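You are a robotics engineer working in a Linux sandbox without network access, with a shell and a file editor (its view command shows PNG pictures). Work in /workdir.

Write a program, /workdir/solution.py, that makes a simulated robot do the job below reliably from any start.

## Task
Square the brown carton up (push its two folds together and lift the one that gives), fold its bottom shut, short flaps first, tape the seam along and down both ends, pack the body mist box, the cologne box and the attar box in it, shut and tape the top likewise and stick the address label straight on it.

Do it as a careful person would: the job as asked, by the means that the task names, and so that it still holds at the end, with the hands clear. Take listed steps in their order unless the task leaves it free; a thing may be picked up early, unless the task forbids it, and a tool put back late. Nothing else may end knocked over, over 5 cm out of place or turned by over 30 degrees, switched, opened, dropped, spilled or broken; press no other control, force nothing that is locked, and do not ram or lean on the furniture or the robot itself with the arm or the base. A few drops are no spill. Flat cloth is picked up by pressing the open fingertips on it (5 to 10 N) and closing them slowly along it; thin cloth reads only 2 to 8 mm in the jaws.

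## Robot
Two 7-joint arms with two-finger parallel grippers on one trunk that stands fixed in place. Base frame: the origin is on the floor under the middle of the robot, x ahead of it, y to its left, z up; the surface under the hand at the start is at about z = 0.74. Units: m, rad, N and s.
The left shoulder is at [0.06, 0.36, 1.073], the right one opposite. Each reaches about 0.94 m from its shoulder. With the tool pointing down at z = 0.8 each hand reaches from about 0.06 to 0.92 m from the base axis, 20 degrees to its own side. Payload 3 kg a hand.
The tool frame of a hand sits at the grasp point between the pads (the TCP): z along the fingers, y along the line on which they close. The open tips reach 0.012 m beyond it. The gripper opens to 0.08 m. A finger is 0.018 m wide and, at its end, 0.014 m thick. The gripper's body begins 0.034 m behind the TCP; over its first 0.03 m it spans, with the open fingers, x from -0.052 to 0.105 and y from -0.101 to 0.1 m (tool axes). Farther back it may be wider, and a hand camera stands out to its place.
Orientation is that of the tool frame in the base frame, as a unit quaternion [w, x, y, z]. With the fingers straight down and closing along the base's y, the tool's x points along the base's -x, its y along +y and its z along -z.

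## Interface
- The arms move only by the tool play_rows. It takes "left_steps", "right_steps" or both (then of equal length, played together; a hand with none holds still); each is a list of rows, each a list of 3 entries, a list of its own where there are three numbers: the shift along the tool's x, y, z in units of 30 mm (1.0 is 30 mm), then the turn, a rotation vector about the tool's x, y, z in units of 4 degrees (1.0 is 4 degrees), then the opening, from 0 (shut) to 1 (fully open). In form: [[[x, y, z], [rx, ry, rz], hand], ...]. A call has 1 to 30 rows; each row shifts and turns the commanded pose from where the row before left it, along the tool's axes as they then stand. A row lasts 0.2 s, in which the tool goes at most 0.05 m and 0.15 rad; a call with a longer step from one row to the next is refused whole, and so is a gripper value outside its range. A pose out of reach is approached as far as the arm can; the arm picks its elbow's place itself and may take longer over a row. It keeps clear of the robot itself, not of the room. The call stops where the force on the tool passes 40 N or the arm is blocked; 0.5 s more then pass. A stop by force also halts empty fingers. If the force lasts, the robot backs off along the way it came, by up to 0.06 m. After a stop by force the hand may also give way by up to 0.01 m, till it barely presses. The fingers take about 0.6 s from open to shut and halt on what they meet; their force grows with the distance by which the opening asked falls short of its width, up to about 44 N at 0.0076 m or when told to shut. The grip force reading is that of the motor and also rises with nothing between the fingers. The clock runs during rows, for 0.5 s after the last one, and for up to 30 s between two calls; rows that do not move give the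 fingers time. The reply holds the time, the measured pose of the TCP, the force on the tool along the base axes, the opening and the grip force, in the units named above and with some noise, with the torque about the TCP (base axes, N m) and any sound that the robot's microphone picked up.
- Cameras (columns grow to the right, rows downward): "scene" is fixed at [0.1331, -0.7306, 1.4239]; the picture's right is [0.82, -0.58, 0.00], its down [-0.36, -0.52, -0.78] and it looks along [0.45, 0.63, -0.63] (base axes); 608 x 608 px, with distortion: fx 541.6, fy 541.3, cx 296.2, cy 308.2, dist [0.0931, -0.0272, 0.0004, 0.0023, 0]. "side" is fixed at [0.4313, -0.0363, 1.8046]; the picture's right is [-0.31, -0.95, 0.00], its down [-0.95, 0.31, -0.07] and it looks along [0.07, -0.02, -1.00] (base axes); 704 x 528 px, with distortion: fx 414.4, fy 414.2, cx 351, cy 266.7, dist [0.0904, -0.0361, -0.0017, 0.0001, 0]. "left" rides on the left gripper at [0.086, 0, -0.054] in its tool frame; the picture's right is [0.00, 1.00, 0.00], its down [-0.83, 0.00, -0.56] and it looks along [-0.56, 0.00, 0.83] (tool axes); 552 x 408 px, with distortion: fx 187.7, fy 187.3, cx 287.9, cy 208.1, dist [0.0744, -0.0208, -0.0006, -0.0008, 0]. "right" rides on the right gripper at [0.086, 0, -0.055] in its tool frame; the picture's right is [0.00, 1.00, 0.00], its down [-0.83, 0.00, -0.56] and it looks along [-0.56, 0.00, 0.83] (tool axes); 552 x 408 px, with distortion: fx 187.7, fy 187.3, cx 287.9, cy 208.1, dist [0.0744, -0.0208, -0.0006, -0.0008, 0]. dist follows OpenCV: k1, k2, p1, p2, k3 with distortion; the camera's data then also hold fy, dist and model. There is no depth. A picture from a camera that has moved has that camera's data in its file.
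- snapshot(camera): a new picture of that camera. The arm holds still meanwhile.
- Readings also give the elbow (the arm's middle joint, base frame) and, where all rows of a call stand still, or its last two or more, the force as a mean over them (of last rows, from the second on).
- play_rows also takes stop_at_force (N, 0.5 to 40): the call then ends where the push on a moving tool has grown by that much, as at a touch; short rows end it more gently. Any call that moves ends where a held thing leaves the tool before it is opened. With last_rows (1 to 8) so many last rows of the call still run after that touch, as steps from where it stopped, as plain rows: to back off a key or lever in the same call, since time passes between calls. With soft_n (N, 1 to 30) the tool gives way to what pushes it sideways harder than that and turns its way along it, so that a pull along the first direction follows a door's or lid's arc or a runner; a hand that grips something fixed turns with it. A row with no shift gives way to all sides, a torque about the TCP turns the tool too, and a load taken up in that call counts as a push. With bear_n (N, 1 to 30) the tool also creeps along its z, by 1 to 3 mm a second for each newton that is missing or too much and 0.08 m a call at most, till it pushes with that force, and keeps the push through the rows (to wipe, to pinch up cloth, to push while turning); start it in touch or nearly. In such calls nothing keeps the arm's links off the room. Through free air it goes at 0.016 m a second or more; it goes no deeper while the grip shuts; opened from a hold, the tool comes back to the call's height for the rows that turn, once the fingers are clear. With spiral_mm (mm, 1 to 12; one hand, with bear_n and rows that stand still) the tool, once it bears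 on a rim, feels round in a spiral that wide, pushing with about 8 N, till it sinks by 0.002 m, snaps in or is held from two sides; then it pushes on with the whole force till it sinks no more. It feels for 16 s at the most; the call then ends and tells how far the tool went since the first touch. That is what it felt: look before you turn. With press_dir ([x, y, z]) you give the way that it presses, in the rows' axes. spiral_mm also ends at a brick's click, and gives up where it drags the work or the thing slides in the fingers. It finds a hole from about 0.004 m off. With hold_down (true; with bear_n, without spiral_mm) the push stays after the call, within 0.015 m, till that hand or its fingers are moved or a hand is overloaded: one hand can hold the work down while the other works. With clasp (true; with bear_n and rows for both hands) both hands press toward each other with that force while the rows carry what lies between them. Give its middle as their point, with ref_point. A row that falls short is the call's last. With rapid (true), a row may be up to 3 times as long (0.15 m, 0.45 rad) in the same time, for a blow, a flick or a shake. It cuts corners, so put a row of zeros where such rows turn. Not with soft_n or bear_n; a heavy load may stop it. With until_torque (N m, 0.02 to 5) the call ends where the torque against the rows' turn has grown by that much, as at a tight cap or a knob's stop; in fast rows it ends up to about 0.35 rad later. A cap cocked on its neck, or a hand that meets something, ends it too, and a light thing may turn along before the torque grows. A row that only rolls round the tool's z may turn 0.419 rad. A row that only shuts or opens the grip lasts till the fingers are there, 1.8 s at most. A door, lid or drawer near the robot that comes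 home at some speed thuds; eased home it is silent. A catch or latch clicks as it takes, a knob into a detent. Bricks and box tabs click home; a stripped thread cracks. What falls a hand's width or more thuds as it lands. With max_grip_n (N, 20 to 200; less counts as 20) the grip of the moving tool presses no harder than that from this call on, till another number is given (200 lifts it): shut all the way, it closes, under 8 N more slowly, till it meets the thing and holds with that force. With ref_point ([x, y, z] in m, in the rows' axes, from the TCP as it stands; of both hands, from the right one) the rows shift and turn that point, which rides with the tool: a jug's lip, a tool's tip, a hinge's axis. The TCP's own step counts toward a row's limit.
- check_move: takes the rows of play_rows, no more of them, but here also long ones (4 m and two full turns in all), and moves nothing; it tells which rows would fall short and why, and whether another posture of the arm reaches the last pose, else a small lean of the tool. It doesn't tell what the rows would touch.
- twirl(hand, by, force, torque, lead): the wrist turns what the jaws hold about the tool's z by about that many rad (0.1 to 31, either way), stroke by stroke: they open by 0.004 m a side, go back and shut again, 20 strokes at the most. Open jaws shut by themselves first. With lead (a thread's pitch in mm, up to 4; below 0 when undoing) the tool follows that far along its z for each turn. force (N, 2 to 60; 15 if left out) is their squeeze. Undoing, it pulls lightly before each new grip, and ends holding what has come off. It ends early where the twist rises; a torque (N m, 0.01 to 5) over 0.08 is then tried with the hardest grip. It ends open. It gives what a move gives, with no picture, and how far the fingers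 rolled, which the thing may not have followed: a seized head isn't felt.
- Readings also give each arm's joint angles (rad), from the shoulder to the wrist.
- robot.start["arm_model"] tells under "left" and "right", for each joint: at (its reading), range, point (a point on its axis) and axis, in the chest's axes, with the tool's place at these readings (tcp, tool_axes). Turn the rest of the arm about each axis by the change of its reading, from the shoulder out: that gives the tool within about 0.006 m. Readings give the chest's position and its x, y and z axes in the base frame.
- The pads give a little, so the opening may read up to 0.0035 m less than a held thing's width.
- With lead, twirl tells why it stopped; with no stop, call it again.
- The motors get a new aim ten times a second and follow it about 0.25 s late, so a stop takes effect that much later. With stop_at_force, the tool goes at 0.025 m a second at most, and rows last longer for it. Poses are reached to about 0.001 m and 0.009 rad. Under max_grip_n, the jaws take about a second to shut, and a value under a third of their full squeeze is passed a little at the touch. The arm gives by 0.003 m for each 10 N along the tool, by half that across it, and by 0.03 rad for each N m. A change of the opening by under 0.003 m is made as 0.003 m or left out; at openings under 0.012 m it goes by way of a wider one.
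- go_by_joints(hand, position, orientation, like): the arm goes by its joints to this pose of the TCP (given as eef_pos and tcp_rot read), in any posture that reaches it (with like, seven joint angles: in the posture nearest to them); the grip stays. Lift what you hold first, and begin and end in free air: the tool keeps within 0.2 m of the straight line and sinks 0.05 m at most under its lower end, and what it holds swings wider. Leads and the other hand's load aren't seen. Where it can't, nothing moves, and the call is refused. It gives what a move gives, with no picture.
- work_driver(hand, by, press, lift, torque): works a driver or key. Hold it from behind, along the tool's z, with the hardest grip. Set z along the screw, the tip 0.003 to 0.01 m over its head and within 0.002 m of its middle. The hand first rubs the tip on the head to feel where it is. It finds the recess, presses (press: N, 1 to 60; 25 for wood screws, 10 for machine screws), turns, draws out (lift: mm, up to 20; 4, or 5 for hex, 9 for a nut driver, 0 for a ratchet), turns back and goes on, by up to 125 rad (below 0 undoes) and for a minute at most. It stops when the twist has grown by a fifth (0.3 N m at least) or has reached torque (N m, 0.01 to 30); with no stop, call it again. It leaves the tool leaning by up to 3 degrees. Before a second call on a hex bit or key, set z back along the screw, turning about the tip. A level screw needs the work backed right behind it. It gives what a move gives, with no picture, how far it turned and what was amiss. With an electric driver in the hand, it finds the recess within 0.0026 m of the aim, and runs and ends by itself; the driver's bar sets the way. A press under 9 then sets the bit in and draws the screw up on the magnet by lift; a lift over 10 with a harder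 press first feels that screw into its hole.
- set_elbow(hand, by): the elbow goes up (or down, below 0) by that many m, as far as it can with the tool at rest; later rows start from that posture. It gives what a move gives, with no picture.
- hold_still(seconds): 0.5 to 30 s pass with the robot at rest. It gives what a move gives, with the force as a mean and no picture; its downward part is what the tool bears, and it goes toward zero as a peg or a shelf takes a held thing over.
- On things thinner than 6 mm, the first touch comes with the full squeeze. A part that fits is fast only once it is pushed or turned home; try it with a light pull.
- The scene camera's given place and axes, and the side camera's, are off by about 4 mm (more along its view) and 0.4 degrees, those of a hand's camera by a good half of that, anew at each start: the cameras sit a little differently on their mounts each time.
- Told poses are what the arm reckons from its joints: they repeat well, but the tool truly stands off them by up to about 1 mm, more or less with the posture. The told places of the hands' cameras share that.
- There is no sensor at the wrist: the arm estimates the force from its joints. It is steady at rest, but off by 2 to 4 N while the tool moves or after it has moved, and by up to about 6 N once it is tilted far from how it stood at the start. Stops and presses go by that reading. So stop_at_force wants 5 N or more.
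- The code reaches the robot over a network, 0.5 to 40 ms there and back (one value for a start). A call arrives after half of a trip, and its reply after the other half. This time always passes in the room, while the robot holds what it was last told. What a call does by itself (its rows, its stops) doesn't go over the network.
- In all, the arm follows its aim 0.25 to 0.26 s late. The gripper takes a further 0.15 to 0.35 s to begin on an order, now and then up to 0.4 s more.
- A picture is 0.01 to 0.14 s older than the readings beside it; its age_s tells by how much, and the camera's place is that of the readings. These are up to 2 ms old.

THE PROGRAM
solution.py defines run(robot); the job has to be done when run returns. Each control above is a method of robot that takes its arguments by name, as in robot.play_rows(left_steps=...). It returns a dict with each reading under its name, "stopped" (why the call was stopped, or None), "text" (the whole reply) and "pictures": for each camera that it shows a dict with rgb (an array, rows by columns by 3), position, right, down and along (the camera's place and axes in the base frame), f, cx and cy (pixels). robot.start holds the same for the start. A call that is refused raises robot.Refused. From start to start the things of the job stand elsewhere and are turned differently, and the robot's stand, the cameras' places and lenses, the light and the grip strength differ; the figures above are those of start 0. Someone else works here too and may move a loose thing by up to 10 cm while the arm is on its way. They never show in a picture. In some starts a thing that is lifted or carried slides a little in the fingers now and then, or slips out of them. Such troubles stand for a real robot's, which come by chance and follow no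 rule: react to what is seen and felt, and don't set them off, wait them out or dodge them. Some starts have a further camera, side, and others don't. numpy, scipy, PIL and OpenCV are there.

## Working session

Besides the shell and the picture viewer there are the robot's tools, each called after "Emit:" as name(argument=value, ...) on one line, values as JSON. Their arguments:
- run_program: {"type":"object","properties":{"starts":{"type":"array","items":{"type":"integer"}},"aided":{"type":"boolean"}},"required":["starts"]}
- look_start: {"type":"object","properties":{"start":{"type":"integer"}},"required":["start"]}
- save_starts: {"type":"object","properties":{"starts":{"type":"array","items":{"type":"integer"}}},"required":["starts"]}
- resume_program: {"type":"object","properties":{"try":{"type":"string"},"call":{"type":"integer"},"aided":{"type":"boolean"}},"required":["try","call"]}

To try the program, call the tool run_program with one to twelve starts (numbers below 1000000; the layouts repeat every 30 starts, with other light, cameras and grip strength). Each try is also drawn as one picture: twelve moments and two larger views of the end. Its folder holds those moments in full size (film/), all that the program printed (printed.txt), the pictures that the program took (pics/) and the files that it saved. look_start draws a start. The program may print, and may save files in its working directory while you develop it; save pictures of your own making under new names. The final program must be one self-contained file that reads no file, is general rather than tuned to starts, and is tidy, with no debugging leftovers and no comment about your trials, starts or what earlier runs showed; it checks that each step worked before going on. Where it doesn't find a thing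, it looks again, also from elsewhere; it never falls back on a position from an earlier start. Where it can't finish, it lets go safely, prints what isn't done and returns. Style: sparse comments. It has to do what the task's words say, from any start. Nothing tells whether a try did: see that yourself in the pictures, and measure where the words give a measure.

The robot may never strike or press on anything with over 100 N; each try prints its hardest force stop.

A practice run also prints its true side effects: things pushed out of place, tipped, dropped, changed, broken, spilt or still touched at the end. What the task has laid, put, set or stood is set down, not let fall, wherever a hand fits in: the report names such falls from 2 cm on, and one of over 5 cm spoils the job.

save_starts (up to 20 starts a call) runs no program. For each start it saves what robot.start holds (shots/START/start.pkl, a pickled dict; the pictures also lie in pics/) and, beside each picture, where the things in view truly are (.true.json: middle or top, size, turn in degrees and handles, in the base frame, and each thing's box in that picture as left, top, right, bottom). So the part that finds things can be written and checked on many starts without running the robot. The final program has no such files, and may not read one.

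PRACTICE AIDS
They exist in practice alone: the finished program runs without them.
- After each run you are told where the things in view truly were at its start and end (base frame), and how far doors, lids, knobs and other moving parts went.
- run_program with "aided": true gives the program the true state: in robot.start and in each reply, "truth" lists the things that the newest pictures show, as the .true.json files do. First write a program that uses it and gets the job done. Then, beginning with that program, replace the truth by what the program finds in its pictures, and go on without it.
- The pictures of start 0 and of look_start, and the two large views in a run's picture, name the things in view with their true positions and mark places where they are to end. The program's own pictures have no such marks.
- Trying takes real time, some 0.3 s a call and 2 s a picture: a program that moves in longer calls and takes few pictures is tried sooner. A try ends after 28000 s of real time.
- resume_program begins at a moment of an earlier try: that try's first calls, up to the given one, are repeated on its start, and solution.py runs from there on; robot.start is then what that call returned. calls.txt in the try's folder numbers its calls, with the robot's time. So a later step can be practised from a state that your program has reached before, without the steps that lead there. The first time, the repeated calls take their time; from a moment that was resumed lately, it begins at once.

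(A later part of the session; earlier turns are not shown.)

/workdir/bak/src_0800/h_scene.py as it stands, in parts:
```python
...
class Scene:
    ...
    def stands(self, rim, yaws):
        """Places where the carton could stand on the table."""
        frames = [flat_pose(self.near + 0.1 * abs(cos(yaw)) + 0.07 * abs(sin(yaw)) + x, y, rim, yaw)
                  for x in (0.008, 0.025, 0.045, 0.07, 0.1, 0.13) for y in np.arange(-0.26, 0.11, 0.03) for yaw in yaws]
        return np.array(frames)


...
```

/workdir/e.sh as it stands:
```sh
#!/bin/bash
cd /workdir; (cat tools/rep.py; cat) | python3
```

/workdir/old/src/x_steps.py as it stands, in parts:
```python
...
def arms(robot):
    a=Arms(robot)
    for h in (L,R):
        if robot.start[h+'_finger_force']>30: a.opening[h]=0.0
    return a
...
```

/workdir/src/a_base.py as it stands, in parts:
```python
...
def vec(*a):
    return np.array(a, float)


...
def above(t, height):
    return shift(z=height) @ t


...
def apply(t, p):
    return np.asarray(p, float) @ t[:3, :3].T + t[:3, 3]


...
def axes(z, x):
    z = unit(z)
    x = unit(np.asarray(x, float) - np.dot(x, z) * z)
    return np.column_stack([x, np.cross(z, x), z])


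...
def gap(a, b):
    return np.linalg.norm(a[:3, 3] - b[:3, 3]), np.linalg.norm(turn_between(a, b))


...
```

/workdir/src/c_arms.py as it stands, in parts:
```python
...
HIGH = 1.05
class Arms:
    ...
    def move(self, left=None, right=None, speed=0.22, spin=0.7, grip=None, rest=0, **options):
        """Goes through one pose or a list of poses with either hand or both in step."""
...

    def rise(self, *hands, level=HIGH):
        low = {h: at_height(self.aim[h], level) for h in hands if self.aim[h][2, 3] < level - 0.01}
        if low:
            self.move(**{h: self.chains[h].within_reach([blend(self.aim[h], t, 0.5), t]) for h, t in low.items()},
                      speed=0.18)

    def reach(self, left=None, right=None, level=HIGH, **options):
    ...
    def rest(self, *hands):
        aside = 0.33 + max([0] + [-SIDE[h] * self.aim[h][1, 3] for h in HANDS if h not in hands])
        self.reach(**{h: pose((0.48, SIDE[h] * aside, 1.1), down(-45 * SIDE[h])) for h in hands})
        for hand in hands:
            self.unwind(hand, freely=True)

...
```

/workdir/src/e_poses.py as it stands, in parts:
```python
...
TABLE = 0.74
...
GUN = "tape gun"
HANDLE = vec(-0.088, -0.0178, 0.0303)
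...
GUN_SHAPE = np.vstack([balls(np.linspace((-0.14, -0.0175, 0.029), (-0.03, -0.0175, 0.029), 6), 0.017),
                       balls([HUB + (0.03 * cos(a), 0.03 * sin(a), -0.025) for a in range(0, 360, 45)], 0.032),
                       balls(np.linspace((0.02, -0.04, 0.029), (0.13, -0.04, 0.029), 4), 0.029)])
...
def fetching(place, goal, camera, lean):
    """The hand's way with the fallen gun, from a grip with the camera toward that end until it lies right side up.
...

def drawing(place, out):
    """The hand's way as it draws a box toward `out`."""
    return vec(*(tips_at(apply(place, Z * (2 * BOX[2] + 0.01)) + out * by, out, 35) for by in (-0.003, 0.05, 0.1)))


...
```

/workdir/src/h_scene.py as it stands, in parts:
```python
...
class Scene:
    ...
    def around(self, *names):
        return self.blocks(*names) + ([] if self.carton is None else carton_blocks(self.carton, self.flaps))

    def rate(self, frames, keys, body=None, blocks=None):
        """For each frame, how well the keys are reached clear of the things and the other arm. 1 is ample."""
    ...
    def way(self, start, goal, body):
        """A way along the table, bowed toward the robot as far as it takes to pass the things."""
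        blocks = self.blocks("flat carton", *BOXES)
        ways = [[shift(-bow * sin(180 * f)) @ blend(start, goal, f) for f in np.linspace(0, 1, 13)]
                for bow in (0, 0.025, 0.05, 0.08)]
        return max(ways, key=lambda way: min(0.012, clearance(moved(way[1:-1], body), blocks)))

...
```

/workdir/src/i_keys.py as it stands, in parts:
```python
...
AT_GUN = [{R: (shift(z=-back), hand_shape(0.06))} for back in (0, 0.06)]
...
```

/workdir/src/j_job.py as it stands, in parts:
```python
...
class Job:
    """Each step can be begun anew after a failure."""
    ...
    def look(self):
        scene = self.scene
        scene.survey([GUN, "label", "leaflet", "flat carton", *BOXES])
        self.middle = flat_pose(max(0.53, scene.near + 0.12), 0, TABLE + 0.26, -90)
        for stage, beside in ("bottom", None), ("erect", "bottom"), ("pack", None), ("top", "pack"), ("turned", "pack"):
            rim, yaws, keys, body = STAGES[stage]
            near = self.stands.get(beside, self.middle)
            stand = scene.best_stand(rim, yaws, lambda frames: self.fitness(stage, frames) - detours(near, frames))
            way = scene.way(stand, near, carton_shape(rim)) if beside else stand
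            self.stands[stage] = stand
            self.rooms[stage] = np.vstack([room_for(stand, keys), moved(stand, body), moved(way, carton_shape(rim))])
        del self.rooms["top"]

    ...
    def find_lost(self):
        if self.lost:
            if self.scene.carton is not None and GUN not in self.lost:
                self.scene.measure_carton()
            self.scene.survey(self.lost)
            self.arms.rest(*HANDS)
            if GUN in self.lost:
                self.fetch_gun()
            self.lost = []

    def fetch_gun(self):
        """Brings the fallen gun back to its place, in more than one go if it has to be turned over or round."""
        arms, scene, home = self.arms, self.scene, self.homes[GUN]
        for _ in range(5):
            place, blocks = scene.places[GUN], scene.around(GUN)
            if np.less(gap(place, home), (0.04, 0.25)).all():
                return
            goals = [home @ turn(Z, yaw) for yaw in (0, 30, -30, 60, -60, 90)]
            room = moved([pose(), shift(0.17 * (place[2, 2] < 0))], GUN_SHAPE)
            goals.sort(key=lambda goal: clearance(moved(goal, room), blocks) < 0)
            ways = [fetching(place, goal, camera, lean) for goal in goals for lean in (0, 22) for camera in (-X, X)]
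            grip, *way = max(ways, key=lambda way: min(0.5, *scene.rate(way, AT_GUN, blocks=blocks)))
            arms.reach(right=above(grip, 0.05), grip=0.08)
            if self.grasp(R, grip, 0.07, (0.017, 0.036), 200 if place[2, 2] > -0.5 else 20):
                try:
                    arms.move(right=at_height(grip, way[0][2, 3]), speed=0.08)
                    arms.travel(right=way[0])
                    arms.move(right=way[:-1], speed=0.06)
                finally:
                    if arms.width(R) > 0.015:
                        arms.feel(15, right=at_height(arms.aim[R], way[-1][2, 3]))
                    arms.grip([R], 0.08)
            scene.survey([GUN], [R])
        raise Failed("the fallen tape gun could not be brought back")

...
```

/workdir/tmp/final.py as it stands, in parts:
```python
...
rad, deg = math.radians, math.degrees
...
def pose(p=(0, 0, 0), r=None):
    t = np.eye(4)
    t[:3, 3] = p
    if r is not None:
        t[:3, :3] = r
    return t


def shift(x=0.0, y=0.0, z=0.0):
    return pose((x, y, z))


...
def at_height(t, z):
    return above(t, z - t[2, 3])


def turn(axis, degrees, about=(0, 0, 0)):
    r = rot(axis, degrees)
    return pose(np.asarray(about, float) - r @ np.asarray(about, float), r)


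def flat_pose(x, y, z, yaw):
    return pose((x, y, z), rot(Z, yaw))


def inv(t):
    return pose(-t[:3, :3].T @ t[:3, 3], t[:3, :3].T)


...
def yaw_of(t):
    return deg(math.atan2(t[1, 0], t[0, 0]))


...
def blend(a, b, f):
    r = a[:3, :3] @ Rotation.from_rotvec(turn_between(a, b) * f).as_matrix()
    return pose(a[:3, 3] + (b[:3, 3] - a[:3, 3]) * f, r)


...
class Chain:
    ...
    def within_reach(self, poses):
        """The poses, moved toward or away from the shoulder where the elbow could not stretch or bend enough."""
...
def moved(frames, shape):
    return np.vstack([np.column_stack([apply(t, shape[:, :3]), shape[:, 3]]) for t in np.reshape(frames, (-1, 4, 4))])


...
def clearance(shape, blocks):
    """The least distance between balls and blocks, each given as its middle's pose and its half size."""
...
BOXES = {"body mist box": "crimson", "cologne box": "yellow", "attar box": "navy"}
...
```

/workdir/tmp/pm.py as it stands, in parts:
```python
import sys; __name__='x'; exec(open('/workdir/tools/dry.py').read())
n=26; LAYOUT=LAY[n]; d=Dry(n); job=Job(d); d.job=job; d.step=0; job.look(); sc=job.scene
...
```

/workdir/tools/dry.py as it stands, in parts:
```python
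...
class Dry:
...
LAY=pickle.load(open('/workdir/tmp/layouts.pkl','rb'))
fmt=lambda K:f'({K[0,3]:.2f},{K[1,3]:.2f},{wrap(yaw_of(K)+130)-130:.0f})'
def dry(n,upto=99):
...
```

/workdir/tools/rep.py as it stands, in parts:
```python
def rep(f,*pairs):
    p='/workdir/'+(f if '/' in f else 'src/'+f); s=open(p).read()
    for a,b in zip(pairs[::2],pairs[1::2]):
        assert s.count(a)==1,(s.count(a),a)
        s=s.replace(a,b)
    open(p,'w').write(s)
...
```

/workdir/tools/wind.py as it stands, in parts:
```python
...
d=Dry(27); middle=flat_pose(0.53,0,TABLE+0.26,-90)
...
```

View /workdir/tmp/a.png

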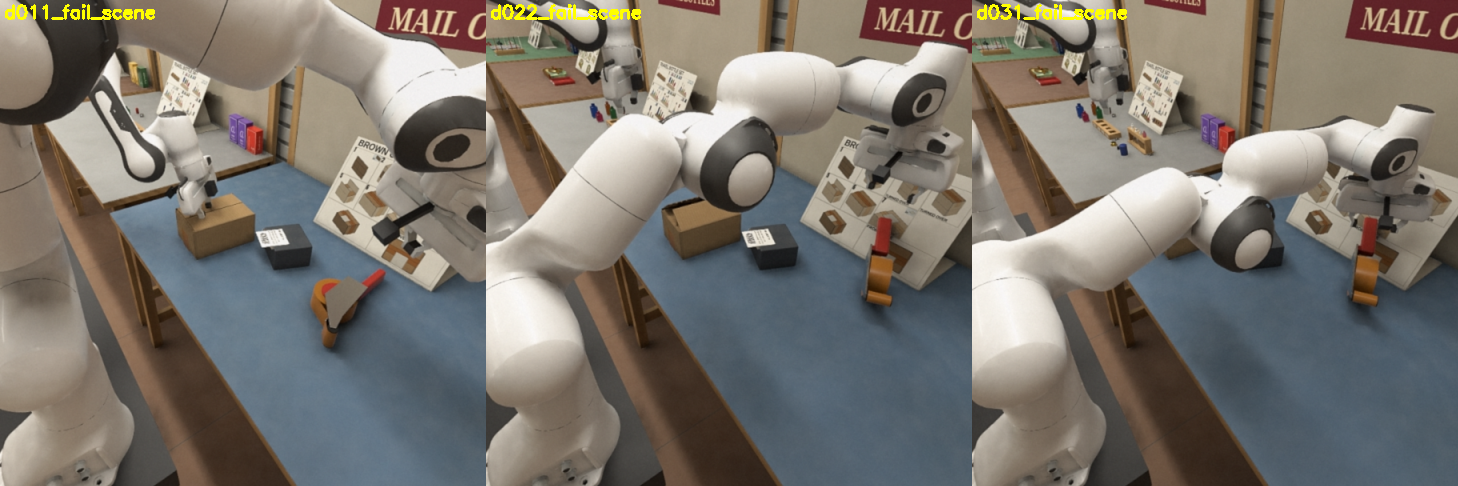

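```bash
cd /workdir; cat tools/dry.py; sed -n 1,104p src/b_kin.py
```

```text
# kinematic dry run of the whole job: python3 tools/dry.py [-v] layouts...
import re,sys; sys.path.insert(0,'/workdir/tools'); exec(open('/workdir/tools/lib.py').read())
def _grid(xs,ys,zs): return np.array(np.meshgrid(xs,ys,zs)).reshape(3,-1).T
def _sph(p,r): p=np.atleast_2d(p); return np.column_stack([p,np.full(len(p),r)])
_HAND={'body':np.vstack([_sph(_grid([-.01,.01],np.linspace(-.09,.09,19),[-.044]),.01),_sph(_grid([-.004,.004],np.linspace(-.081,.081,11),[-.06,-.075,-.09]),.02)]),
 'rear':_sph(_grid([-.03,-.046],[-.016,0,.016],[-.051,-.063,-.076]),.006),
 'cam':np.vstack([_sph((.096,0,-.068),.02)]),
 'neck':np.vstack([_sph(np.linspace((0,0,-.14),(0,0,-.215),5),.047),_sph([(-.042,.042,-.128),(-.042,-.042,-.128)],.026)])}
_GUN=np.vstack([_sph(np.linspace((-.14,-.0175,.029),(-.03,-.0175,.029),8),.015),
  _sph(np.array([(.0365+.045*math.cos(t),.0075+.045*math.sin(t),z) for t in np.linspace(0,6.28,20) for z in (.01,.029,.048)]),.01),
  _sph(np.array([(x,-.0505,z) for x in (.1363,.12,.1,.08,.06,.04,0.02) for z in (.01,.029,.048)]),.01),_sph([(.13,-.026,z) for z in (.002,.029,.056)],.002)])
def fwd(c,q):
    turns=Rotation.from_rotvec(c.axes*(q-c.at)[:,None]).as_matrix(); r,p=np.eye(3),np.zeros(3); P,D=np.empty((7,3)),np.empty((7,3))
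    for i in range(7):
        P[i],D[i]=r@c.points[i]+p,r@c.axes[i]; r=r@turns[i]; p=P[i]-r@c.points[i]
    return pose(p,r)@c.tool,P,D
def follow(c,goal,q,steps=40):
    q=np.array(q,float)
    for k in range(steps):
        t,P,D=fwd(c,q); e=np.append(goal[:3,3]-t[:3,3],t[:3,:3]@turn_between(t,goal))
        if np.linalg.norm(e)<3e-4: return q
        J=np.vstack([np.cross(D,t[:3,3]-P).T,D.T]); st=J.T@np.linalg.solve(J@J.T+1e-5*np.eye(6),e)
        stuck=((q<=c.low)&(st<0))|((q>=c.high)&(st>0))
        if stuck.any(): J=J*~stuck; st=J.T@np.linalg.solve(J@J.T+1e-5*np.eye(6),e)
        q=np.clip(q+st/max(1,np.abs(st).max()/0.3),c.low,c.high)
class Dry:
    class Refused(Exception): pass
    def __init__(s,n):
        st=pickle.load(open(f'/workdir/shots/{n}/start.pkl','rb')); s.st=st
        s.ch={h:Chain(st['arm_model'][h],vec(*st['chest position'])) for h in (L,R)}
        s.q={h:np.array(st[h+'_joint angles']) for h in (L,R)}; s.w={h:st[h+'_grip_width'] for h in (L,R)}
        s.T={h:pose(st[h+'_eef_pos'],Rotation.from_quat(np.roll(st[h+'_tcp_rot'],-1)).as_matrix()) for h in (L,R)}
        s.n=0; s.clock=0; s.worst={}; s.job=None; s.pics=0; s.jumps=0
        s.start=dict(st); s.start.update(s.reply())
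    def tag(s):
        f=sys._getframe(); out=[]
        while f:
            o=f.f_locals.get('self')
            if isinstance(o,(Job,Roller,Scene)) and f.f_code.co_name not in('attempt',): out.append(f.f_code.co_name+(':'+str(f.f_lineno-J0) if isinstance(o,Job) and not any(':' in x for x in out) else ''))
            f=f.f_back
        return f'{s.step}.'+'<'.join(out[:2])
    def boxes(s):
        sc=s.job.scene; out={'pole':[(shift(-0.168,0,1.3),vec(.03,.03,.6))],'table':[(shift(sc.near+.8,0,.64),vec(.8,1,.1))]}
        for n,p in sc.places.items():
            if n in BULK and not(n=='tape gun' and R in s.job.loads): out[n.split()[0]]=[(p@m,h) for m,h in BULK[n]]
        if sc.carton is not None and s.step!=4:
            K=sc.carton; b=[]
            for o,a in zip(SIDES,sc.flaps):
                F=K@pose(on_flap(o,0,0),axes(Z,o)); w=0.17-abs(o@INNER)
                b+=[(F@shift(0.002,0,-0.085),vec(.002,w,.085))]
                if not s.flaps_move: b+=[(F@turn(Y,-a)@shift(0.002,0,0.035),vec(.002,w,.035))]
            out['K']=b
        return out
    def parts(s,h):
        t,p,ax=fwd(s.ch[h],s.q[h]); T=s.T[h]; mv=lambda S,T=T: np.column_stack([apply(T,S[:,:3]),S[:,3]])
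        out={k:mv(v) for k,v in _HAND.items()}; y=s.w[h]/2+.007
        out['finger']=mv(_sph(_grid([-.002,.002],[-y,y],[.005,-.005,-.015,-.025]),.007))
        e=p[4]+ax[4]*np.dot(p[3]-p[4],ax[4])
        out['wrist']=np.vstack([_sph([p[5],p[5]+.07*ax[5]],.055)])
        out['fore']=np.vstack([_sph(np.linspace(e,p[5],8),.06),_sph([p[3]+.05*ax[3],p[3]-.05*ax[3]],.065)])
        out['base']=np.vstack([_sph(np.linspace(p[1],p[2],6),.065),_sph([p[1]+.06*ax[1],p[1]-.06*ax[1]],.065),_sph(np.linspace(p[1],p[1]-.33*Z,7),.07)])
        if h==R and R in s.job.loads: out['GUN']=mv(_GUN,T@inv(GUN_GRIP))
        return out
    def check(s,w,moving,boxes):
        P={h:s.parts(h) for h in (L,R)}
        def note(k,d):
            if d<w.get(k,9): w[k]=d
        l=[s.ch[h].links(s.q[h][None])[0] for h in HANDS]; D=cdist(*l); D[:4,:4]=1; note('ARMS',D.min()-GIRTH)
        for h in moving:
            m=np.minimum(s.q[h]-s.ch[h].low,s.ch[h].high-s.q[h]); note(f'{h[0]}.q{m.argmin()+1}',m.min()/5)
            names=np.concatenate([[k]*len(S) for k,S in P[h].items() if k!='base']); A=np.vstack([S for k,S in P[h].items() if k!='base'])
            for b,bl in boxes.items():
                for F,half in bl:
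                    q=np.abs(apply(inv(F),A[:,:3]))-half; d=np.linalg.norm(np.maximum(q,0),axis=1)+np.minimum(q.max(1),0)-A[:,3]
                    if b in s.touch: d[names=='finger']=1
                    if b in s.touch and b in('table','K'): d[names=='GUN']=1
                    note(f'{h[0]}.{names[d.argmin()]}-{b}',d.min()+0.004)
            o=P[L if h==R else R]; n2=np.concatenate([[k]*len(S) for k,S in o.items()]); B=np.vstack(list(o.values()))
            d=cdist(A[:,:3],B[:,:3])-A[:,3:]-B[:,3]; i,j=np.unravel_index(d.argmin(),d.shape); note(f'{h[0]}.{names[i]}~{n2[j]}',d[i,j])
            B=P[h]['base']; d=(cdist(A[:,:3],B[:,:3])-A[:,3:]-B[:,3]).min(1); d[names=='fore']=1; note(f'{h[0]}.{names[d.argmin()]}-own',d.min())
    def reply(s,stopped=None):
        r={'clock':round(s.clock,1),'stopped':stopped,'text':'','pictures':{}}
        for h in (L,R):
            r.update({h+'_eef_pos':s.T[h][:3,3].round(5).tolist(),h+'_tcp_rot':np.roll(Rotation.from_matrix(s.T[h][:3,:3]).as_quat(),1).tolist(),h+'_wrist_force':[0,0,0],h+'_finger_force':20,h+'_grip_width':s.w[h],h+'_joint angles':s.q[h].tolist()})
        return r
    def play_rows(s,**kw):
        hs=[h for h in (L,R) if h+'_steps' in kw]; w={}; n=len(kw[hs[0]+'_steps']); acc=0; tag=s.tag()
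        s.flaps_move=any(k in tag for k in('fold_','splay:','hold'))and 'measure' not in tag
        s.touch={'table','K','flat'} if not any(k in tag for k in('measure','hover','survey')) else set()
        if 'take' in tag or 'put' in tag: s.touch|={'tape','body','cologne','attar'}
        if 'stick' in tag: s.touch|={'feeder'}
        boxes=s.boxes()
        if tag.split('.')[1].startswith('settle'): boxes.pop('K')
        for i in range(n):
            for h in hs:
                r=kw[h+'_steps'][i]; T=s.T[h]@pose(np.array(r[0])*0.03,Rotation.from_rotvec(np.radians(np.array(r[1])*4)).as_matrix()); s.w[h]=r[2]*0.08
                g=gap(T,s.T[h]); acc+=g[0]+g[1]*0.2
                if g[0]>0.05 or g[1]>0.15: w['TOOLONG']=-1
                q=follow(s.ch[h],T,s.q[h]); s.T[h]=T
                if q is None: w[h[0]+'.REACH']=-1
                else: s.q[h]=q
            if os.environ.get('TR') and re.search(os.environ['TR'],tag) and (i%int(os.environ.get('EV',4))==0 or i==n-1): print(tag,i,*[f'{h[0]} {s.T[h][:3,3].round(2)} {s.q[h].round(2)}'+(f' easy {s.ch[h].postures(s.T[h])[0][0].round(1)}' if os.environ.get('EZ') else '') for h in hs if h[0] in os.environ.get('H','lr')])
            if acc>0.02 or i==n-1: s.check(w,hs,boxes); acc=0
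        s.clock+=0.2*n+0.5; s.n+=1
        for k,d in w.items():
            if d<0.008: s.worst.setdefault(tag,{})[k]=min(d,s.worst.get(tag,{}).get(k,9))
        return s.reply()
    def go_by_joints(s,hand,position,orientation,like):
        q=follow(s.ch[hand],s.T[hand],like)
        if q is None: raise s.Refused()
        d=gap(fwd(s.ch[hand],(q+s.q[hand])/2)[0],s.T[hand])[0]
        if d>0.025: s.worst.setdefault(s.tag(),{})[hand[0]+'.JUMP']=-d
        s.q[hand]=q; s.n+=1; s.jumps+=1; s.clock+=1.7; return s.reply()
    def hold_still(s,seconds): s.clock+=seconds; s.n+=1; return s.reply()
from scipy.spatial.distance import cdist
J0=sum(len(open(f).read().split('\n'))-1 for f in sorted(glob.glob('/workdir/src/[a-i]_*.py')))
exec(open('/workdir/tools/stubs.py').read())
LAY=pickle.load(open('/workdir/tmp/layouts.pkl','rb'))
fmt=lambda K:f'({K[0,3]:.2f},{K[1,3]:.2f},{wrap(yaw_of(K)+130)-130:.0f})'
def dry(n,upto=99):
    global LAYOUT
    LAYOUT=LAY[n]; d=Dry(n); job=Job(d); d.job=job; t=time.time(); out=[]
    for d.step,(name,step) in enumerate(job.steps()[:upto]):
        try: step()
        except Failed as e: out.append(f'  FAILED {name} {e}'); break
    out.insert(0,f'== {n} near {job.scene.near:.2f} t={d.clock:.0f} calls={d.n} pics={d.pics} jumps={d.jumps} cpu={time.time()-t:.0f} '+' '.join(k[0]+fmt(v)+f'{job.scene.rate(v,*STAGES[k][2:])[0]:.1f}' for k,v in job.stands.items()))
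    for tag,w in [(t,{k:v for k,v in w.items() if v<0.002 or not re.search('rear~|l.body-K|q4',k)}) for t,w in d.worst.items()]:
        if w: out.append('  '+tag+' '+' '.join(f'{k}={v*5:.2f}' if '.q' in k else k if v==-1 else f'{k}={v*1000:.0f}' for k,v in sorted(w.items(),key=lambda e:e[1])[:3]))
    return '\n'.join(out)
if __name__=='__main__':
    import multiprocessing as mp
    a=[int(x) for x in sys.argv[1:]] or sorted(LAY); up=int(os.environ.get('UPTO',99))
    with mp.Pool(2) as p:
        for r in p.starmap(dry,[(n,up) for n in a],1): print(r)


# ---------------------------------------------------------------- reach and clearance

EASY = vec(0.2, 0.0, 0.2, 2.2, 0.0, 1.2, -0.8)
EASE = vec(0.5, 0.5, 0.5, 0.25, 0.15, 0.25, 0)
GIRTH = 0.118


class Chain:
    """One arm's joints, from the model that the robot tells. Works on many poses at once."""

    def __init__(self, model, chest):
        self.at = np.array(model["at"])
        self.low, self.high = np.array(model["range"]).T
        self.points = np.array(model["point"]) + chest
        self.axes = np.array([unit(a) for a in model["axis"]])
        self.tool = pose(np.add(model["tcp"], chest), Rotation.from_matrix(np.array(model["tool_axes"]).T).as_matrix())

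    def forward(self, joints):
        """The tool's places and axes, and each joint's point and axis."""
        r, p = np.tile(np.eye(3), (len(joints), 1, 1)), np.zeros((len(joints), 3))
        points, directions = [], []
        for point, axis, angles in zip(self.points, self.axes, (joints - self.at).T):
            points.append(r @ point + p)
            directions.append(r @ axis)
            r = r @ Rotation.from_rotvec(np.outer(angles, axis)).as_matrix()
            p = points[-1] - r @ point
        return r @ self.tool[:3, 3] + p, r @ self.tool[:3, :3], np.stack(points, 1), np.stack(directions, 1)

    def postures(self, goals, near=None):
        """Joint angles for the poses, comfortable or near to given ones, and their margins (below 0: out of reach)."""
        goals = np.reshape(goals, (-1, 4, 4))
        q = np.tile(EASY, (len(goals), 1)) if near is None else np.array(near)
        for k in range(24):
            p, r, points, directions = self.forward(q)
            error = np.hstack([goals[:, :3, 3] - p, np.cross(r[:, :, 2], goals[:, :3, 2])])
            columns = np.concatenate([np.cross(directions, p[:, None] - points), directions], 2)
            free = (EASY - q) * EASE * (k < 18 and near is None)
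            wanted = error - np.einsum("nji,nj->ni", columns, free)
            weights = np.linalg.solve(columns.transpose(0, 2, 1) @ columns + 1e-3 * np.eye(6), wanted[..., None])
            step = (columns @ weights)[..., 0] + free
            q += step / np.maximum(1, np.abs(step).max(1, keepdims=True) / 0.4)
            q[:, :6] = np.clip(q, self.low, self.high)[:, :6]
        p, r, _, directions = self.forward(q)
        sine = (np.cross(r[:, :, 0], goals[:, :3, 0]) * directions[:, 6]).sum(1)
        twist = np.arctan2(sine, (r[:, :, 0] * goals[:, :3, 0]).sum(1))
        q[:, 6] = EASY[6] + wrap(q[:, 6] + twist - EASY[6], 2 * math.pi)
        bent = np.minimum(q[:, 3] - 0.8, q[:, 5] + 0.15)
        margin = np.minimum((np.minimum(q - self.low, self.high - q) * (1, 1, 1, 1.3, 1, 1, 1)).min(1), bent)
        return q, margin - 10 * np.linalg.norm(error, axis=1)

    def within_reach(self, poses):
        """The poses, moved toward or away from the shoulder where the elbow could not stretch or bend enough."""
        poses = np.array(poses)
        for _ in range(12):
            elbows = self.postures(poses)[0][:, 3]
            steps = 0.01 * (elbows > self.high[3] - 0.01) - 0.015 * (elbows < 0.8)
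            if not steps.any():
                break
            for t, step in zip(poses, steps):
                t[:2, 3] += step * unit((apply(t, -0.21 * Z) - self.points[1])[:2])
        return poses

    def links(self, joints):
        """Points inside the hand (the first four), the wrist, the forearm and the elbow, all about GIRTH thick."""
        p, r, points, directions = self.forward(joints)
        wrist, along = points[:, 5], directions[:, 4]
        forearm = along * ((points[:, 3] - wrist) * along).sum(1, keepdims=True)
        hand = [p + r @ (0, y, z) for y, z in ((-0.04, -0.1), (0.04, -0.1), (0, -0.17), (0, -0.235))]
        arm = [wrist + forearm * part + directions[:, 5] * aside
               for part, aside in ((0, 0), (0, 0.07), (0.2, 0.06), (0.4, 0.035), (0.6, 0), (0.8, 0))]
        return np.stack(hand + arm + [points[:, 3] + directions[:, 3] * aside for aside in (-0.055, 0, 0.055)], 1)


def grid(*ticks):
    return np.array(list(itertools.product(*ticks)), float)


def balls(points, radius):
    return np.column_stack([points, np.full(len(points), radius)])


def moved(frames, shape):
    return np.vstack([np.column_stack([apply(t, shape[:, :3]), shape[:, 3]]) for t in np.reshape(frames, (-1, 4, 4))])


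def hand_shape(opening):
    finger = opening / 2 + 0.007
    return np.vstack([
        balls(grid([0], [-finger, finger], [0.004, -0.012, -0.028]), 0.01),
        balls(grid([-0.011, 0.011], np.linspace(-0.091, 0.091, 11), [-0.044]), 0.01),
        balls(grid([0], np.linspace(-0.075, 0.075, 5), [-0.075]), 0.028),
        balls([(-0.034, 0, -0.064), (0.097, 0, -0.067)], 0.024),
        balls(grid([0], [0], [-0.14, -0.21]), 0.065)])


def clearance(shape, blocks):
    """The least distance between balls and blocks, each given as its middle's pose and its half size."""
    least = 1.0
    for frame, half in blocks:
        q = np.abs(apply(inv(frame), shape[:, :3])) - half
        least = min(least, (np.linalg.norm(np.maximum(q, 0), axis=1) + np.minimum(q.max(1), 0) - shape[:, 3]).min())
    return least
```

```bash
cd /workdir; cat tools/stubs.py; ls tools; grep -h -A40 'held thing left' runs/0[5-7]*/log.txt | grep -E '@see tape gun s.* s.* s' | sed -E 's/.*(\(.*)/\1/' | head -40
```

```text
def need(c,t): pass
def _shoot(self,*hands): self.arms.robot.pics+=len(hands); return [None]*len(hands)
def _table(self,p): b=np.uint8(LAYOUT['bare']); self.near,self.left,self.top=LAYOUT['near'],LAYOUT['left'],cv2.fillConvexPoly(b,cv2.convexHull(cv2.findNonZero(b)),1)>0
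def _see(self,name,pictures,within=9):
    if name not in self.places: self.places[name]=LAYOUT['places'][name]
    if name=='label': self.places['feeder']=self.places[name]
    return True
Scene.shoot,Scene.see_table,Scene.see=_shoot,_table,_see
Scene.see_carton=lambda self,p: True
def _press(self,starts,towards,force,give,reach=0.012,first=0.0):
    d=first+force*give; self.move(**starts,speed=0.05); self.move(**{h:pose(towards[h]*d)@starts[h] for h in starts},speed=0.015,rest=4); return {h:d for h in starts}
Arms.press=_press
Job.check_load=lambda *a: None
def _hold(self,start,force): self.arms.move(above(start,-0.003),speed=0.02,rest=12)
Job.hold=_hold
def _rpress(self,p,force):
    self.point=p; self.arms.move(right=self.hand(p,force),speed=0.03,spin=0.25,rest=2); self.arms.heard='rip'+'snap'*(p==CUTTING[2]); return force
Roller.press=_rpress
Scene.still_there=lambda self,n,*h: True
_share=share; share=lambda *a: np.ones(3)
def _taped(self,_f=Scene.is_taped):
    try: _f(self)
    except AttributeError: return True
Scene.is_taped=_taped
def _label(self,frame,_f=Scene.see_label):
    try: _f(self,frame)
    except AttributeError: pass
    self.nl=getattr(self,'nl',0)+1; return None if self.nl==1 else pose()
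Scene.see_label=_label
def _grip(self,hands,opening,force=200,_g=Arms.grip):
    w=sys._getframe(1).f_locals.get('widths'); _g(self,hands,w[1]-0.005 if w else opening,force)
Arms.grip=_grip
Job.attempt=lambda self,step: step()

Scene.between_hands=lambda self,f: True
drift.py
dry.py
evalg.py
evals.py
evalv.py
layouts.py
lib.py
maps.py
mont.py
parkmap.py
parks.py
plan.py
rep.py
roll.py
roll2.py
slides.py
stands.py
stubs.py
truth.py
wind.py
wrap.py
(0.513,-0.513,11) err 5,-19,0.2
(0.504,-0.456,-54) err 8,-9,1.6
(0.475,-0.539,13) err -1,0,-0.1
(0.473,-0.553,14) err -1,-0,0.0
(0.505,-0.506,10) err -0,0,-0.2
@see tape gun s0.49 0.59 s0.45 0.56 s0.33 0.69 s0.25 0.58 s0.35 0.43 s0.38 0.18 NOT SEEN
(0.426,-0.627,31) err 2,-2,-0.0
(0.547,-0.608,-4) err -3,2,0.7
(0.621,-0.585,13) err -2,1,-0.0
(0.510,-0.731,69) err -0,-4,-0.3
(0.521,-0.118,-11) err -1,0,0.4
(0.665,-0.559,16) err 1,3,0.8
(0.693,-0.376,-168) err -1,0,0.6
```

```bash
cd /workdir; cat > tools/dryg.py <<'E'
# Monte Carlo of fetch_gun: python3 tools/dryg.py N layouts...
import sys; _src=open('/workdir/tools/dry.py').read().split("if __name__==")[0]; exec(_src)
import copy
def sample(rng,sc):
    while True:
        side=rng.choice([1,1,0,-1,-1]); x,y,yaw=rng.uniform(sc.near+.06,.8),rng.uniform(-.75,-.15),rng.uniform(-180,180)
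        P={1:pose(),0:shift(z=.06)@turn(X,90),-1:shift(z=.058)@turn(Y,-5)@turn(X,180)}[side]
        P=flat_pose(x,y,TABLE,yaw)@P
        if clearance(moved(P,GUN_SHAPE),sc.around(GUN))>0: return side,P
def one(n,N,only=None):
    global LAYOUT
    LAYOUT=LAY[n]; d=Dry(n); job=Job(d); d.job=job; d.step=0; job.look(); d.step=10; sc=job.scene; out=[]
    for k in ['flat carton',*BOXES]: del sc.places[k]
    sc.carton=job.stands['top']; sc.flaps[:]=50; job.arms.rest(*HANDS); home=sc.places[GUN]; rng=np.random.default_rng(n)
    keep=copy.deepcopy((d.q,d.T,job.arms.aim,job.arms.last)); st={}
    g0=Job.grasp
    def grasp(hand,goal,*a): st['rel']=inv(goal)@sc.places[GUN]; st['n']+=1; return g0(job,hand,goal,*a)
    def survey(*a):
        P=sc.places[GUN]; T=job.arms.aim[R]@st['rel']; side=round(P[2,2])
        if side<0:
            t=job.arms.aim[R]; f=t[:3,2]; sc.places[GUN]=flat_pose(*t[:2,3],TABLE,deg(math.atan2(f[1],f[0])))@shift(0.133,0.018)
            if 'drag' in st.pop('kind',''): sc.places[GUN]=T
        else: sc.places[GUN]=flat_pose(*T[:2,3],TABLE,yaw_of(T))
        job.arms.rest(R)
    job.grasp,sc.survey=grasp,survey
    b0=d.boxes; d.boxes=lambda:{k:v for k,v in b0().items() if k!='tape'}
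    for i in range(N):
        side,P=sample(rng,sc)
        if only is not None and i!=only: continue
        d.q,d.T,job.arms.aim,job.arms.last=copy.deepcopy(keep); d.worst={}; st['n']=0; sc.places[GUN]=P; job.homes[GUN]=home; msg=''
        try: job.fetch_gun()
        except Failed as e: msg='FAILED'
        bad={t:{k:v for k,v in w.items() if v<-0.004 and 'JUMP' not in k} for t,w in d.worst.items()}
        txt=' | '.join(t.split('.')[1].replace('fetch_gun','fg')+' '+' '.join(k if v==-1 else f'{k}={v*1000:.0f}' for k,v in sorted(w.items(),key=lambda e:e[1])[:2]) for t,w in bad.items() if w)
        out.append((side,bool(txt or msg),f'{n}/{i} side {side} {fmt(P)} goes {st["n"]} {msg} {txt}'))
    return out
if __name__=='__main__':
    import multiprocessing as mp
    if '/' in sys.argv[1]: n,i=map(int,sys.argv[1].split('/')); print(one(n,i+1,i)); sys.exit()
    with mp.Pool(2) as p: res=sum(p.starmap(one,[(int(n),int(sys.argv[1])) for n in sys.argv[2:]],1),[])
    for s in 1,0,-1:
        r=[x for x in res if x[0]==s]; print('== side',s,sum(x[1] for x in r),'of',len(r))
        for x in r:
            if x[1]: print(x[2][:190])
E
nproc; time OMP_NUM_THREADS=1 timeout 560 python3 tools/dryg.py 15 16 0 4 9 2>&1 | tail -50; grep -n "def fetch_gun" src/j_job.py
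```

```text
2
== side 1 0 of 18
== side 0 4 of 10
16/1 side 0 (0.64,-0.74,-225) goes 2  fg:285 r.REACH | grasp:321<fg r.REACH | grasp:322<fg r.REACH | grasp:323<fg r.REACH | fg:288 r.REACH | fg:290 r.REACH | fg:293 r.REACH | fg:294 r.REACH 
9/9 side 0 (0.48,-0.17,-132) goes 2  grasp:321<fg r.body-K=-8 | grasp:322<fg r.body-K=-11 | grasp:323<fg r.body-K=-11 | fg:288 r.body-K=-6 | fg:289 r.body-K=-6
9/11 side 0 (0.46,-0.19,-265) goes 2  fg:290 r.REACH | fg:293 r.REACH | fg:294 r.REACH | fg:295 r.REACH
9/14 side 0 (0.68,-0.27,-101) goes 2  fg:290 r.REACH | fg:293 r.REACH | fg:294 r.REACH | fg:295 r.REACH
== side -1 6 of 32
16/12 side -1 (0.72,-0.35,-54) goes 1  fg:285 r.finger-feeder=-8 | grasp:321<fg r.finger-feeder=-4 | grasp:322<fg r.body-feeder=-22 r.cam-feeder=-11 | grasp:323<fg r.body-feeder=-22 r.cam-fe
0/2 side -1 (0.41,-0.23,15) goes 1  fg:285 r.REACH | fg:288 r.REACH r.fore-pole=-33 | fg:289 r.REACH r.fore-pole=-26 | fg:290 r.REACH
0/6 side -1 (0.39,-0.32,9) goes 1  fg:285 r.REACH | fg:288 r.REACH | fg:289 r.REACH | fg:290 r.REACH | fg:295 r.REACH
0/13 side -1 (0.70,-0.61,-161) goes 1  fg:285 r.REACH | grasp:321<fg r.REACH | grasp:322<fg r.REACH | grasp:323<fg r.REACH | fg:288 r.REACH | fg:289 r.REACH
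4/0 side -1 (0.57,-0.16,-151) goes 2  grasp:322<fg r.body-feeder=-22 | grasp:323<fg r.body-feeder=-22 | fg:290 r.REACH
9/2 side -1 (0.44,-0.49,-5) goes 2  fg:285 r.REACH r.wrist-own=-19 | fg:288 r.REACH r.wrist-own=-17 | fg:289 r.REACH | fg:290 r.REACH | fg:293 r.REACH | fg:294 r.REACH | fg:295 r.REACH
273:    def fetch_gun(self):
real	0m56.008s
user	1m47.162s
sys	0m0.245s
```

```bash
cd /workdir; ./e.sh <<'E'
rep('c_arms.py',
'''    def rise(self, *hands, level=HIGH):
        low = {h: at_height(self.aim[h], level) for h in hands if self.aim[h][2, 3] < level - 0.01}
        if low:
            self.move(**{h: self.chains[h].within_reach([blend(self.aim[h], t, 0.5), t]) for h, t in low.items()},
                      speed=0.18)
''','''    def rise(self, *hands, level=HIGH, speed=0.18):
        low = {h: at_height(self.aim[h], level) for h in hands if self.aim[h][2, 3] < level - 0.01}
        if low:
            self.move(**{h: self.chains[h].within_reach([blend(self.aim[h], t, 0.5), t]) for h, t in low.items()},
                      speed=speed)
''')
rep('j_job.py',
'''                    arms.move(right=at_height(grip, way[0][2, 3]), speed=0.08)
''','''                    arms.rise(R, level=way[0][2, 3], speed=0.08)
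''')
E
OMP_NUM_THREADS=1 timeout 560 python3 tools/dryg.py 15 16 0 4 9 2>&1 | tail -14; TR='285|288|289' H=r EV=3 python3 tools/dryg.py 0/6 | cut -c1-120
```

```text
== side 1 0 of 18
== side 0 4 of 10
16/1 side 0 (0.64,-0.74,-225) goes 2  fg:285 r.REACH | grasp:321<fg r.REACH | grasp:322<fg r.REACH | grasp:323<fg r.REACH | fg:288 r.REACH | fg:290 r.REACH | fg:293 r.REACH | fg:294 r.REACH 
9/9 side 0 (0.48,-0.17,-132) goes 2  grasp:321<fg r.body-K=-8 | grasp:322<fg r.body-K=-11 | grasp:323<fg r.body-K=-11 | fg:288 r.body-K=-6 | fg:289 r.body-K=-6
9/11 side 0 (0.46,-0.19,-265) goes 2  fg:290 r.REACH | fg:293 r.REACH | fg:294 r.REACH | fg:295 r.REACH
9/14 side 0 (0.68,-0.27,-101) goes 2  fg:290 r.REACH | fg:293 r.REACH | fg:294 r.REACH | fg:295 r.REACH
== side -1 6 of 32
16/12 side -1 (0.72,-0.35,-54) goes 1  fg:285 r.finger-feeder=-8 | grasp:321<fg r.finger-feeder=-4 | grasp:322<fg r.body-feeder=-22 r.cam-feeder=-11 | grasp:323<fg r.body-feeder=-22 r.cam-fe
0/2 side -1 (0.41,-0.23,15) goes 1  fg:285 r.REACH | fg:289 r.REACH | fg:290 r.REACH
0/6 side -1 (0.39,-0.32,9) goes 1  fg:285 r.REACH | fg:288 r.REACH r.fore-pole=-12 | fg:289 r.REACH r.fore-pole=-14 | fg:290 r.REACH
0/13 side -1 (0.70,-0.61,-161) goes 1  fg:285 r.REACH | grasp:321<fg r.REACH | grasp:322<fg r.REACH | grasp:323<fg r.REACH | fg:288 r.REACH
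4/0 side -1 (0.57,-0.16,-151) goes 2  grasp:322<fg r.body-feeder=-22 | grasp:323<fg r.body-feeder=-22 | fg:290 r.REACH
9/2 side -1 (0.44,-0.49,-5) goes 2  fg:285 r.REACH r.wrist-own=-19 | fg:288 r.wrist-own=-5 | fg:289 r.REACH | fg:290 r.REACH | fg:293 r.REACH | fg:294 r.REACH | fg:295 r.REACH
10.fetch_gun:285 0 r [ 0.44 -0.33  1.09] [ 0.05 -0.53  0.03  2.54  0.02  1.11 -0.62]
10.fetch_gun:285 3 r [ 0.33 -0.32  1.07] [ 0.02 -0.97  0.1   2.88  0.1   1.17 -0.32]
10.fetch_gun:285 5 r [ 0.29 -0.31  1.05] [ 0.02 -1.2   0.17  3.01  0.18  1.24 -0.12]
10.fetch_gun:285 0 r [ 0.29 -0.31  1.02] [-0.46 -1.41  0.67  3.04  0.7   1.42 -0.56]
10.fetch_gun:285 3 r [ 0.28 -0.32  0.95] [-0.46 -1.41  0.67  3.04  0.7   1.42 -0.56]
10.fetch_gun:285 6 r [ 0.27 -0.32  0.87] [-0.46 -1.41  0.67  3.04  0.7   1.42 -0.56]
10.fetch_gun:285 9 r [ 0.26 -0.32  0.82] [-1.24  0.1   1.85  3.04  1.94 -0.15 -1.5 ]
10.fetch_gun:285 10 r [ 0.26 -0.32  0.81] [-1.7  -0.03  2.35  3.04  1.98 -0.02 -1.49]
10.fetch_gun:288 0 r [ 0.27 -0.32  0.77] [-1.7  -0.32  2.38  2.95  2.16  0.21 -1.61]
10.fetch_gun:288 3 r [ 0.29 -0.31  0.81] [-1.77 -0.14  2.4   2.98  1.9   0.06 -1.42]
10.fetch_gun:288 6 r [ 0.32 -0.31  0.85] [-1.77 -0.14  2.4   2.98  1.9   0.06 -1.42]
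10.fetch_gun:288 9 r [ 0.34 -0.3   0.89] [-0.76 -1.17  1.38  3.02  1.4   1.13 -0.81]
10.fetch_gun:288 12 r [ 0.36 -0.3   0.93] [-0.81 -1.2   1.25  2.93  1.25  1.21 -0.79]
10.fetch_gun:288 15 r [ 0.35 -0.3   0.97] [-0.77 -1.27  1.1   2.93  1.11  1.31 -0.75]
10.fetch_gun:288 18 r [ 0.33 -0.31  1.01] [-0.72 -1.38  0.92  2.94  0.96  1.43 -0.72]
10.fetch_gun:288 21 r [ 0.31 -0.31  1.05] [-0.7  -1.46  0.76  2.92  0.82  1.56 -0.71]
10.fetch_gun:288 24 r [ 0.29 -0.32  1.09] [-0.71 -1.52  0.62  2.87  0.68  1.67 -0.71]
10.fetch_gun:288 27 r [ 0.26 -0.32  1.13] [-0.73 -1.54  0.49  2.81  0.57  1.77 -0.71]
10.fetch_gun:289 0 r [ 0.28 -0.33  1.13] [-0.8  -1.49  0.54  2.78  0.61  1.74 -0.62]
10.fetch_gun:289 3 r [ 0.34 -0.34  1.13] [-1.02 -1.36  0.68  2.67  0.73  1.69 -0.32]
10.fetch_gun:289 6 r [ 0.4  -0.36  1.13] [-1.24 -1.27  0.82  2.53  0.83  1.67  0.02]
10.fetch_gun:289 9 r [ 0.46 -0.38  1.13] [-1.45 -1.21  0.95  2.37  0.92  1.67  0.4 ]
10.fetch_gun:289 12 r [ 0.52 -0.39  1.13] [-1.66 -1.19  1.07  2.2   0.99  1.69  0.8 ]
10.fetch_gun:289 15 r [ 0.58 -0.41  1.13] [-1.86 -1.18  1.17  2.    1.06  1.73  1.23]
10.fetch_gun:289 18 r [ 0.63 -0.43  1.13] [-2.06 -1.18  1.25  1.78  1.13  1.77  1.69]
10.fetch_gun:289 21 r [ 0.69 -0.44  1.13] [-2.2  -1.19  1.3   1.61  1.17  1.8   2.01]
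[(np.int64(-1), True, '0/6 side -1 (0.39,-0.32,9) goes 1  fg:285 r.REACH | fg:288 r.REACH r.fore-pole=-12 | fg:289 r.REA
```

```bash
cd /workdir; grep -n "def axes" -A6 src/a_base.py; ./e.sh <<'E'
rep('e_poses.py',
'''def drawing(place, out):
''','''def shifting(place, spot, camera, lean):
    """The hand's way as it draws the fallen gun toward a spot, on the side on which it lies."""
    point = apply(place, HANDLE + X * (0.04 if round(place[2, 2]) else -0.045))
    grip = pose(point + Z * 0.007, axes(-Z, place[:3, :3] @ camera)) @ turn(Y, lean)
    end = shift(*np.clip(spot - place[:2, 3], -0.12, 0.12)) @ grip
    return [grip, above(grip, 0.03), above(end, 0.03), end]


def drawing(place, out):
''')
rep('j_job.py',
'''    def fetch_gun(self):
        """Brings the fallen gun back to its place, in more than one go if it has to be turned over or round."""
        arms, scene, home = self.arms, self.scene, self.homes[GUN]
        for _ in range(5):
            place, blocks = scene.places[GUN], scene.around(GUN)
            if np.less(gap(place, home), (0.04, 0.25)).all():
                return
            goals = [home @ turn(Z, yaw) for yaw in (0, 30, -30, 60, -60, 90)]
            room = moved([pose(), shift(0.17 * (place[2, 2] < 0))], GUN_SHAPE)
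            goals.sort(key=lambda goal: clearance(moved(goal, room), blocks) < 0)
            ways = [fetching(place, goal, camera, lean) for goal in goals for lean in (0, 22) for camera in (-X, X)]
            grip, *way = max(ways, key=lambda way: min(0.5, *scene.rate(way, AT_GUN, blocks=blocks)))
''','''    def way_home(self, place):
        """The hand's best way with the fallen gun; where none will do, one to a handier spot."""
        scene, blocks = self.scene, self.scene.around(GUN)

        def merit(way):
            return min(0.5, *scene.rate(way, AT_GUN, blocks=blocks))

        goals = [self.homes[GUN] @ turn(Z, yaw) for yaw in (0, 30, -30, 60, -60, 90)]
        room = moved([pose(), shift(0.17 * (place[2, 2] < 0))], GUN_SHAPE)
        goals.sort(key=lambda goal: clearance(moved(goal, room), blocks) < 0)
        grips = [(camera, lean) for lean in (0, 22) for camera in (-X, X)]
        way = max((fetching(place, goal, *grip) for goal in goals for grip in grips), key=merit)
        spot = vec(max(0.55, scene.near + 0.12), -0.47)
        if merit(way) < 0 and math.dist(spot, place[:2, 3]) > 0.05:
            return max([way] + [shifting(place, spot, *grip) for grip in grips], key=merit)
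        return way

    def fetch_gun(self):
        """Brings the fallen gun back to its place, in more than one go if it has to be turned over or round."""
        arms, scene = self.arms, self.scene
        for _ in range(6):
            place = scene.places[GUN]
            if np.less(gap(place, self.homes[GUN]), (0.04, 0.25)).all():
                return
            grip, *way = self.way_home(place)
''')
E
python3 - <<'E'
s=open('/workdir/tools/dryg.py').read()
s=s.replace("        if side<0:\n","        if abs(T[2,2]-P[2,2])<.01 and side<1: sc.places[GUN]=T; st['n']+=10\n        elif side<0:\n").replace("            if 'drag' in st.pop('kind',''): sc.places[GUN]=T\n","")
open('/workdir/tools/dryg.py','w').write(s)
E
OMP_NUM_THREADS=1 timeout 560 python3 tools/dryg.py 20 16 0 4 9 18 3 2>&1 | tail -24;  grep -n "def fetch_gun" -A22 src/j_job.py | cut -c1-100 | tail -16
```

```text
90:def axes(z, x):
91-    z = unit(z)
92-    x = unit(np.asarray(x, float) - np.dot(x, z) * z)
93-    return np.column_stack([x, np.cross(z, x), z])
94-
95-
96-def turn_between(a, b):
9/12 side -1 (0.55,-0.64,35) goes 66 FAILED 
9/16 side -1 (0.72,-0.43,42) goes 66 FAILED 
18/0 side -1 (0.53,-0.68,-67) goes 66 FAILED 
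18/1 side -1 (0.29,-0.31,-298) goes 66 FAILED fg:298 r.REACH r.body-own=-5 | grasp:334<fg r.body-own=-6 | grasp:335<fg r.body-own=-6 | grasp:336<fg r.body-own=-6 | fg:301 r.REACH r.body-own=
18/2 side -1 (0.69,-0.75,-208) goes 66 FAILED 
18/3 side -1 (0.35,-0.52,18) goes 66 FAILED 
18/4 side -1 (0.57,-0.52,-223) goes 66 FAILED 
18/5 side -1 (0.49,-0.23,-61) goes 66 FAILED 
18/7 side -1 (0.66,-0.67,-174) goes 66 FAILED 
18/8 side -1 (0.49,-0.33,-288) goes 66 FAILED 
18/10 side -1 (0.35,-0.30,-57) goes 66 FAILED 
18/12 side -1 (0.56,-0.30,-276) goes 66 FAILED 
18/13 side -1 (0.60,-0.46,-279) goes 66 FAILED 
18/14 side -1 (0.65,-0.66,-89) goes 66 FAILED 
18/16 side -1 (0.45,-0.74,-295) goes 66 FAILED 
18/19 side -1 (0.79,-0.67,-143) goes 66 FAILED fg:298 r.REACH r.body-leaflet=-6 | grasp:334<fg r.REACH | grasp:335<fg r.REACH | grasp:336<fg r.REACH | fg:301 r.REACH r.body-leaflet=-12
3/0 side -1 (0.40,-0.27,30) goes 66 FAILED 
3/4 side -1 (0.64,-0.57,-179) goes 66 FAILED 
3/6 side -1 (0.58,-0.47,-262) goes 66 FAILED 
3/8 side -1 (0.44,-0.30,-280) goes 66 FAILED 
3/9 side -1 (0.39,-0.25,-303) goes 66 FAILED 
3/10 side -1 (0.74,-0.69,-234) goes 66 FAILED 
3/11 side -1 (0.53,-0.66,-289) goes 66 FAILED 
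3/16 side -1 (0.31,-0.53,-149) goes 66 FAILED 
297-            grip, *way = self.way_home(place)
298-            arms.reach(right=above(grip, 0.05), grip=0.08)
299-            if self.grasp(R, grip, 0.07, (0.017, 0.036), 200 if place[2, 2] > -0.5 else 20):
300-                try:
301-                    arms.rise(R, level=way[0][2, 3], speed=0.08)
302-                    arms.travel(right=way[0])
303-                    arms.move(right=way[:-1], speed=0.06)
304-                finally:
305-                    if arms.width(R) > 0.015:
306-                        arms.feel(15, right=at_height(arms.aim[R], way[-1][2, 3]))
307-                    arms.grip([R], 0.08)
308-            scene.survey([GUN], [R])
309-        raise Failed("the fallen tape gun could not be brought back")
310-
311-    def hover(self, name, hands_at):
312-        """Goes over a thing, and follows it until a look from there agrees with the look before
```

```bash
cd /workdir; python3 - <<'E'
s=open('/workdir/tools/dryg.py').read()
s=s.replace("if abs(T[2,2]-P[2,2])<.01 and side<1:","if abs(T[2,2]-P[2,2])<.01 and side<1 and st['len']==4:")
s=s.replace("t=job.arms.aim[R]; f=t[:3,2]; sc.places","t=job.arms.aim[R]; f=st['way'][1][:3,3]-t[:3,3]; sc.places")
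s=s.replace("    job.grasp,sc.survey=grasp,survey\n","    def wh(P): st['way']=w=Job.way_home(job,P); st['len']=len(w); return w\n    job.grasp,sc.survey,job.way_home=grasp,survey,wh\n")
open('/workdir/tools/dryg.py','w').write(s)
E
OMP_NUM_THREADS=1 timeout 560 python3 tools/dryg.py 20 16 0 4 9 18 3 2>&1 | tail -24 | cut -c1-150
```

```text
== side 1 0 of 38
== side 0 2 of 22
0/16 side 0 (0.77,-0.49,-196) goes 2  fg:298 r.REACH r.body-leaflet=-26 | grasp:334<fg r.REACH r.body-leaflet=-32 | grasp:335<fg r.REACH r.body-leafle
3/15 side 0 (0.37,-0.17,45) goes 24  fg:303 r.REACH | fg:306 r.REACH | fg:307 r.REACH | fg:308 r.REACH
== side -1 2 of 60
18/1 side -1 (0.29,-0.31,-298) goes 2  fg:298 r.REACH r.body-own=-5 | grasp:334<fg r.body-own=-6 | grasp:335<fg r.body-own=-6 | grasp:336<fg r.body-ow
18/19 side -1 (0.79,-0.67,-143) goes 2  fg:298 r.REACH r.body-leaflet=-6 | grasp:334<fg r.REACH | grasp:335<fg r.REACH | grasp:336<fg r.REACH | fg:301
```

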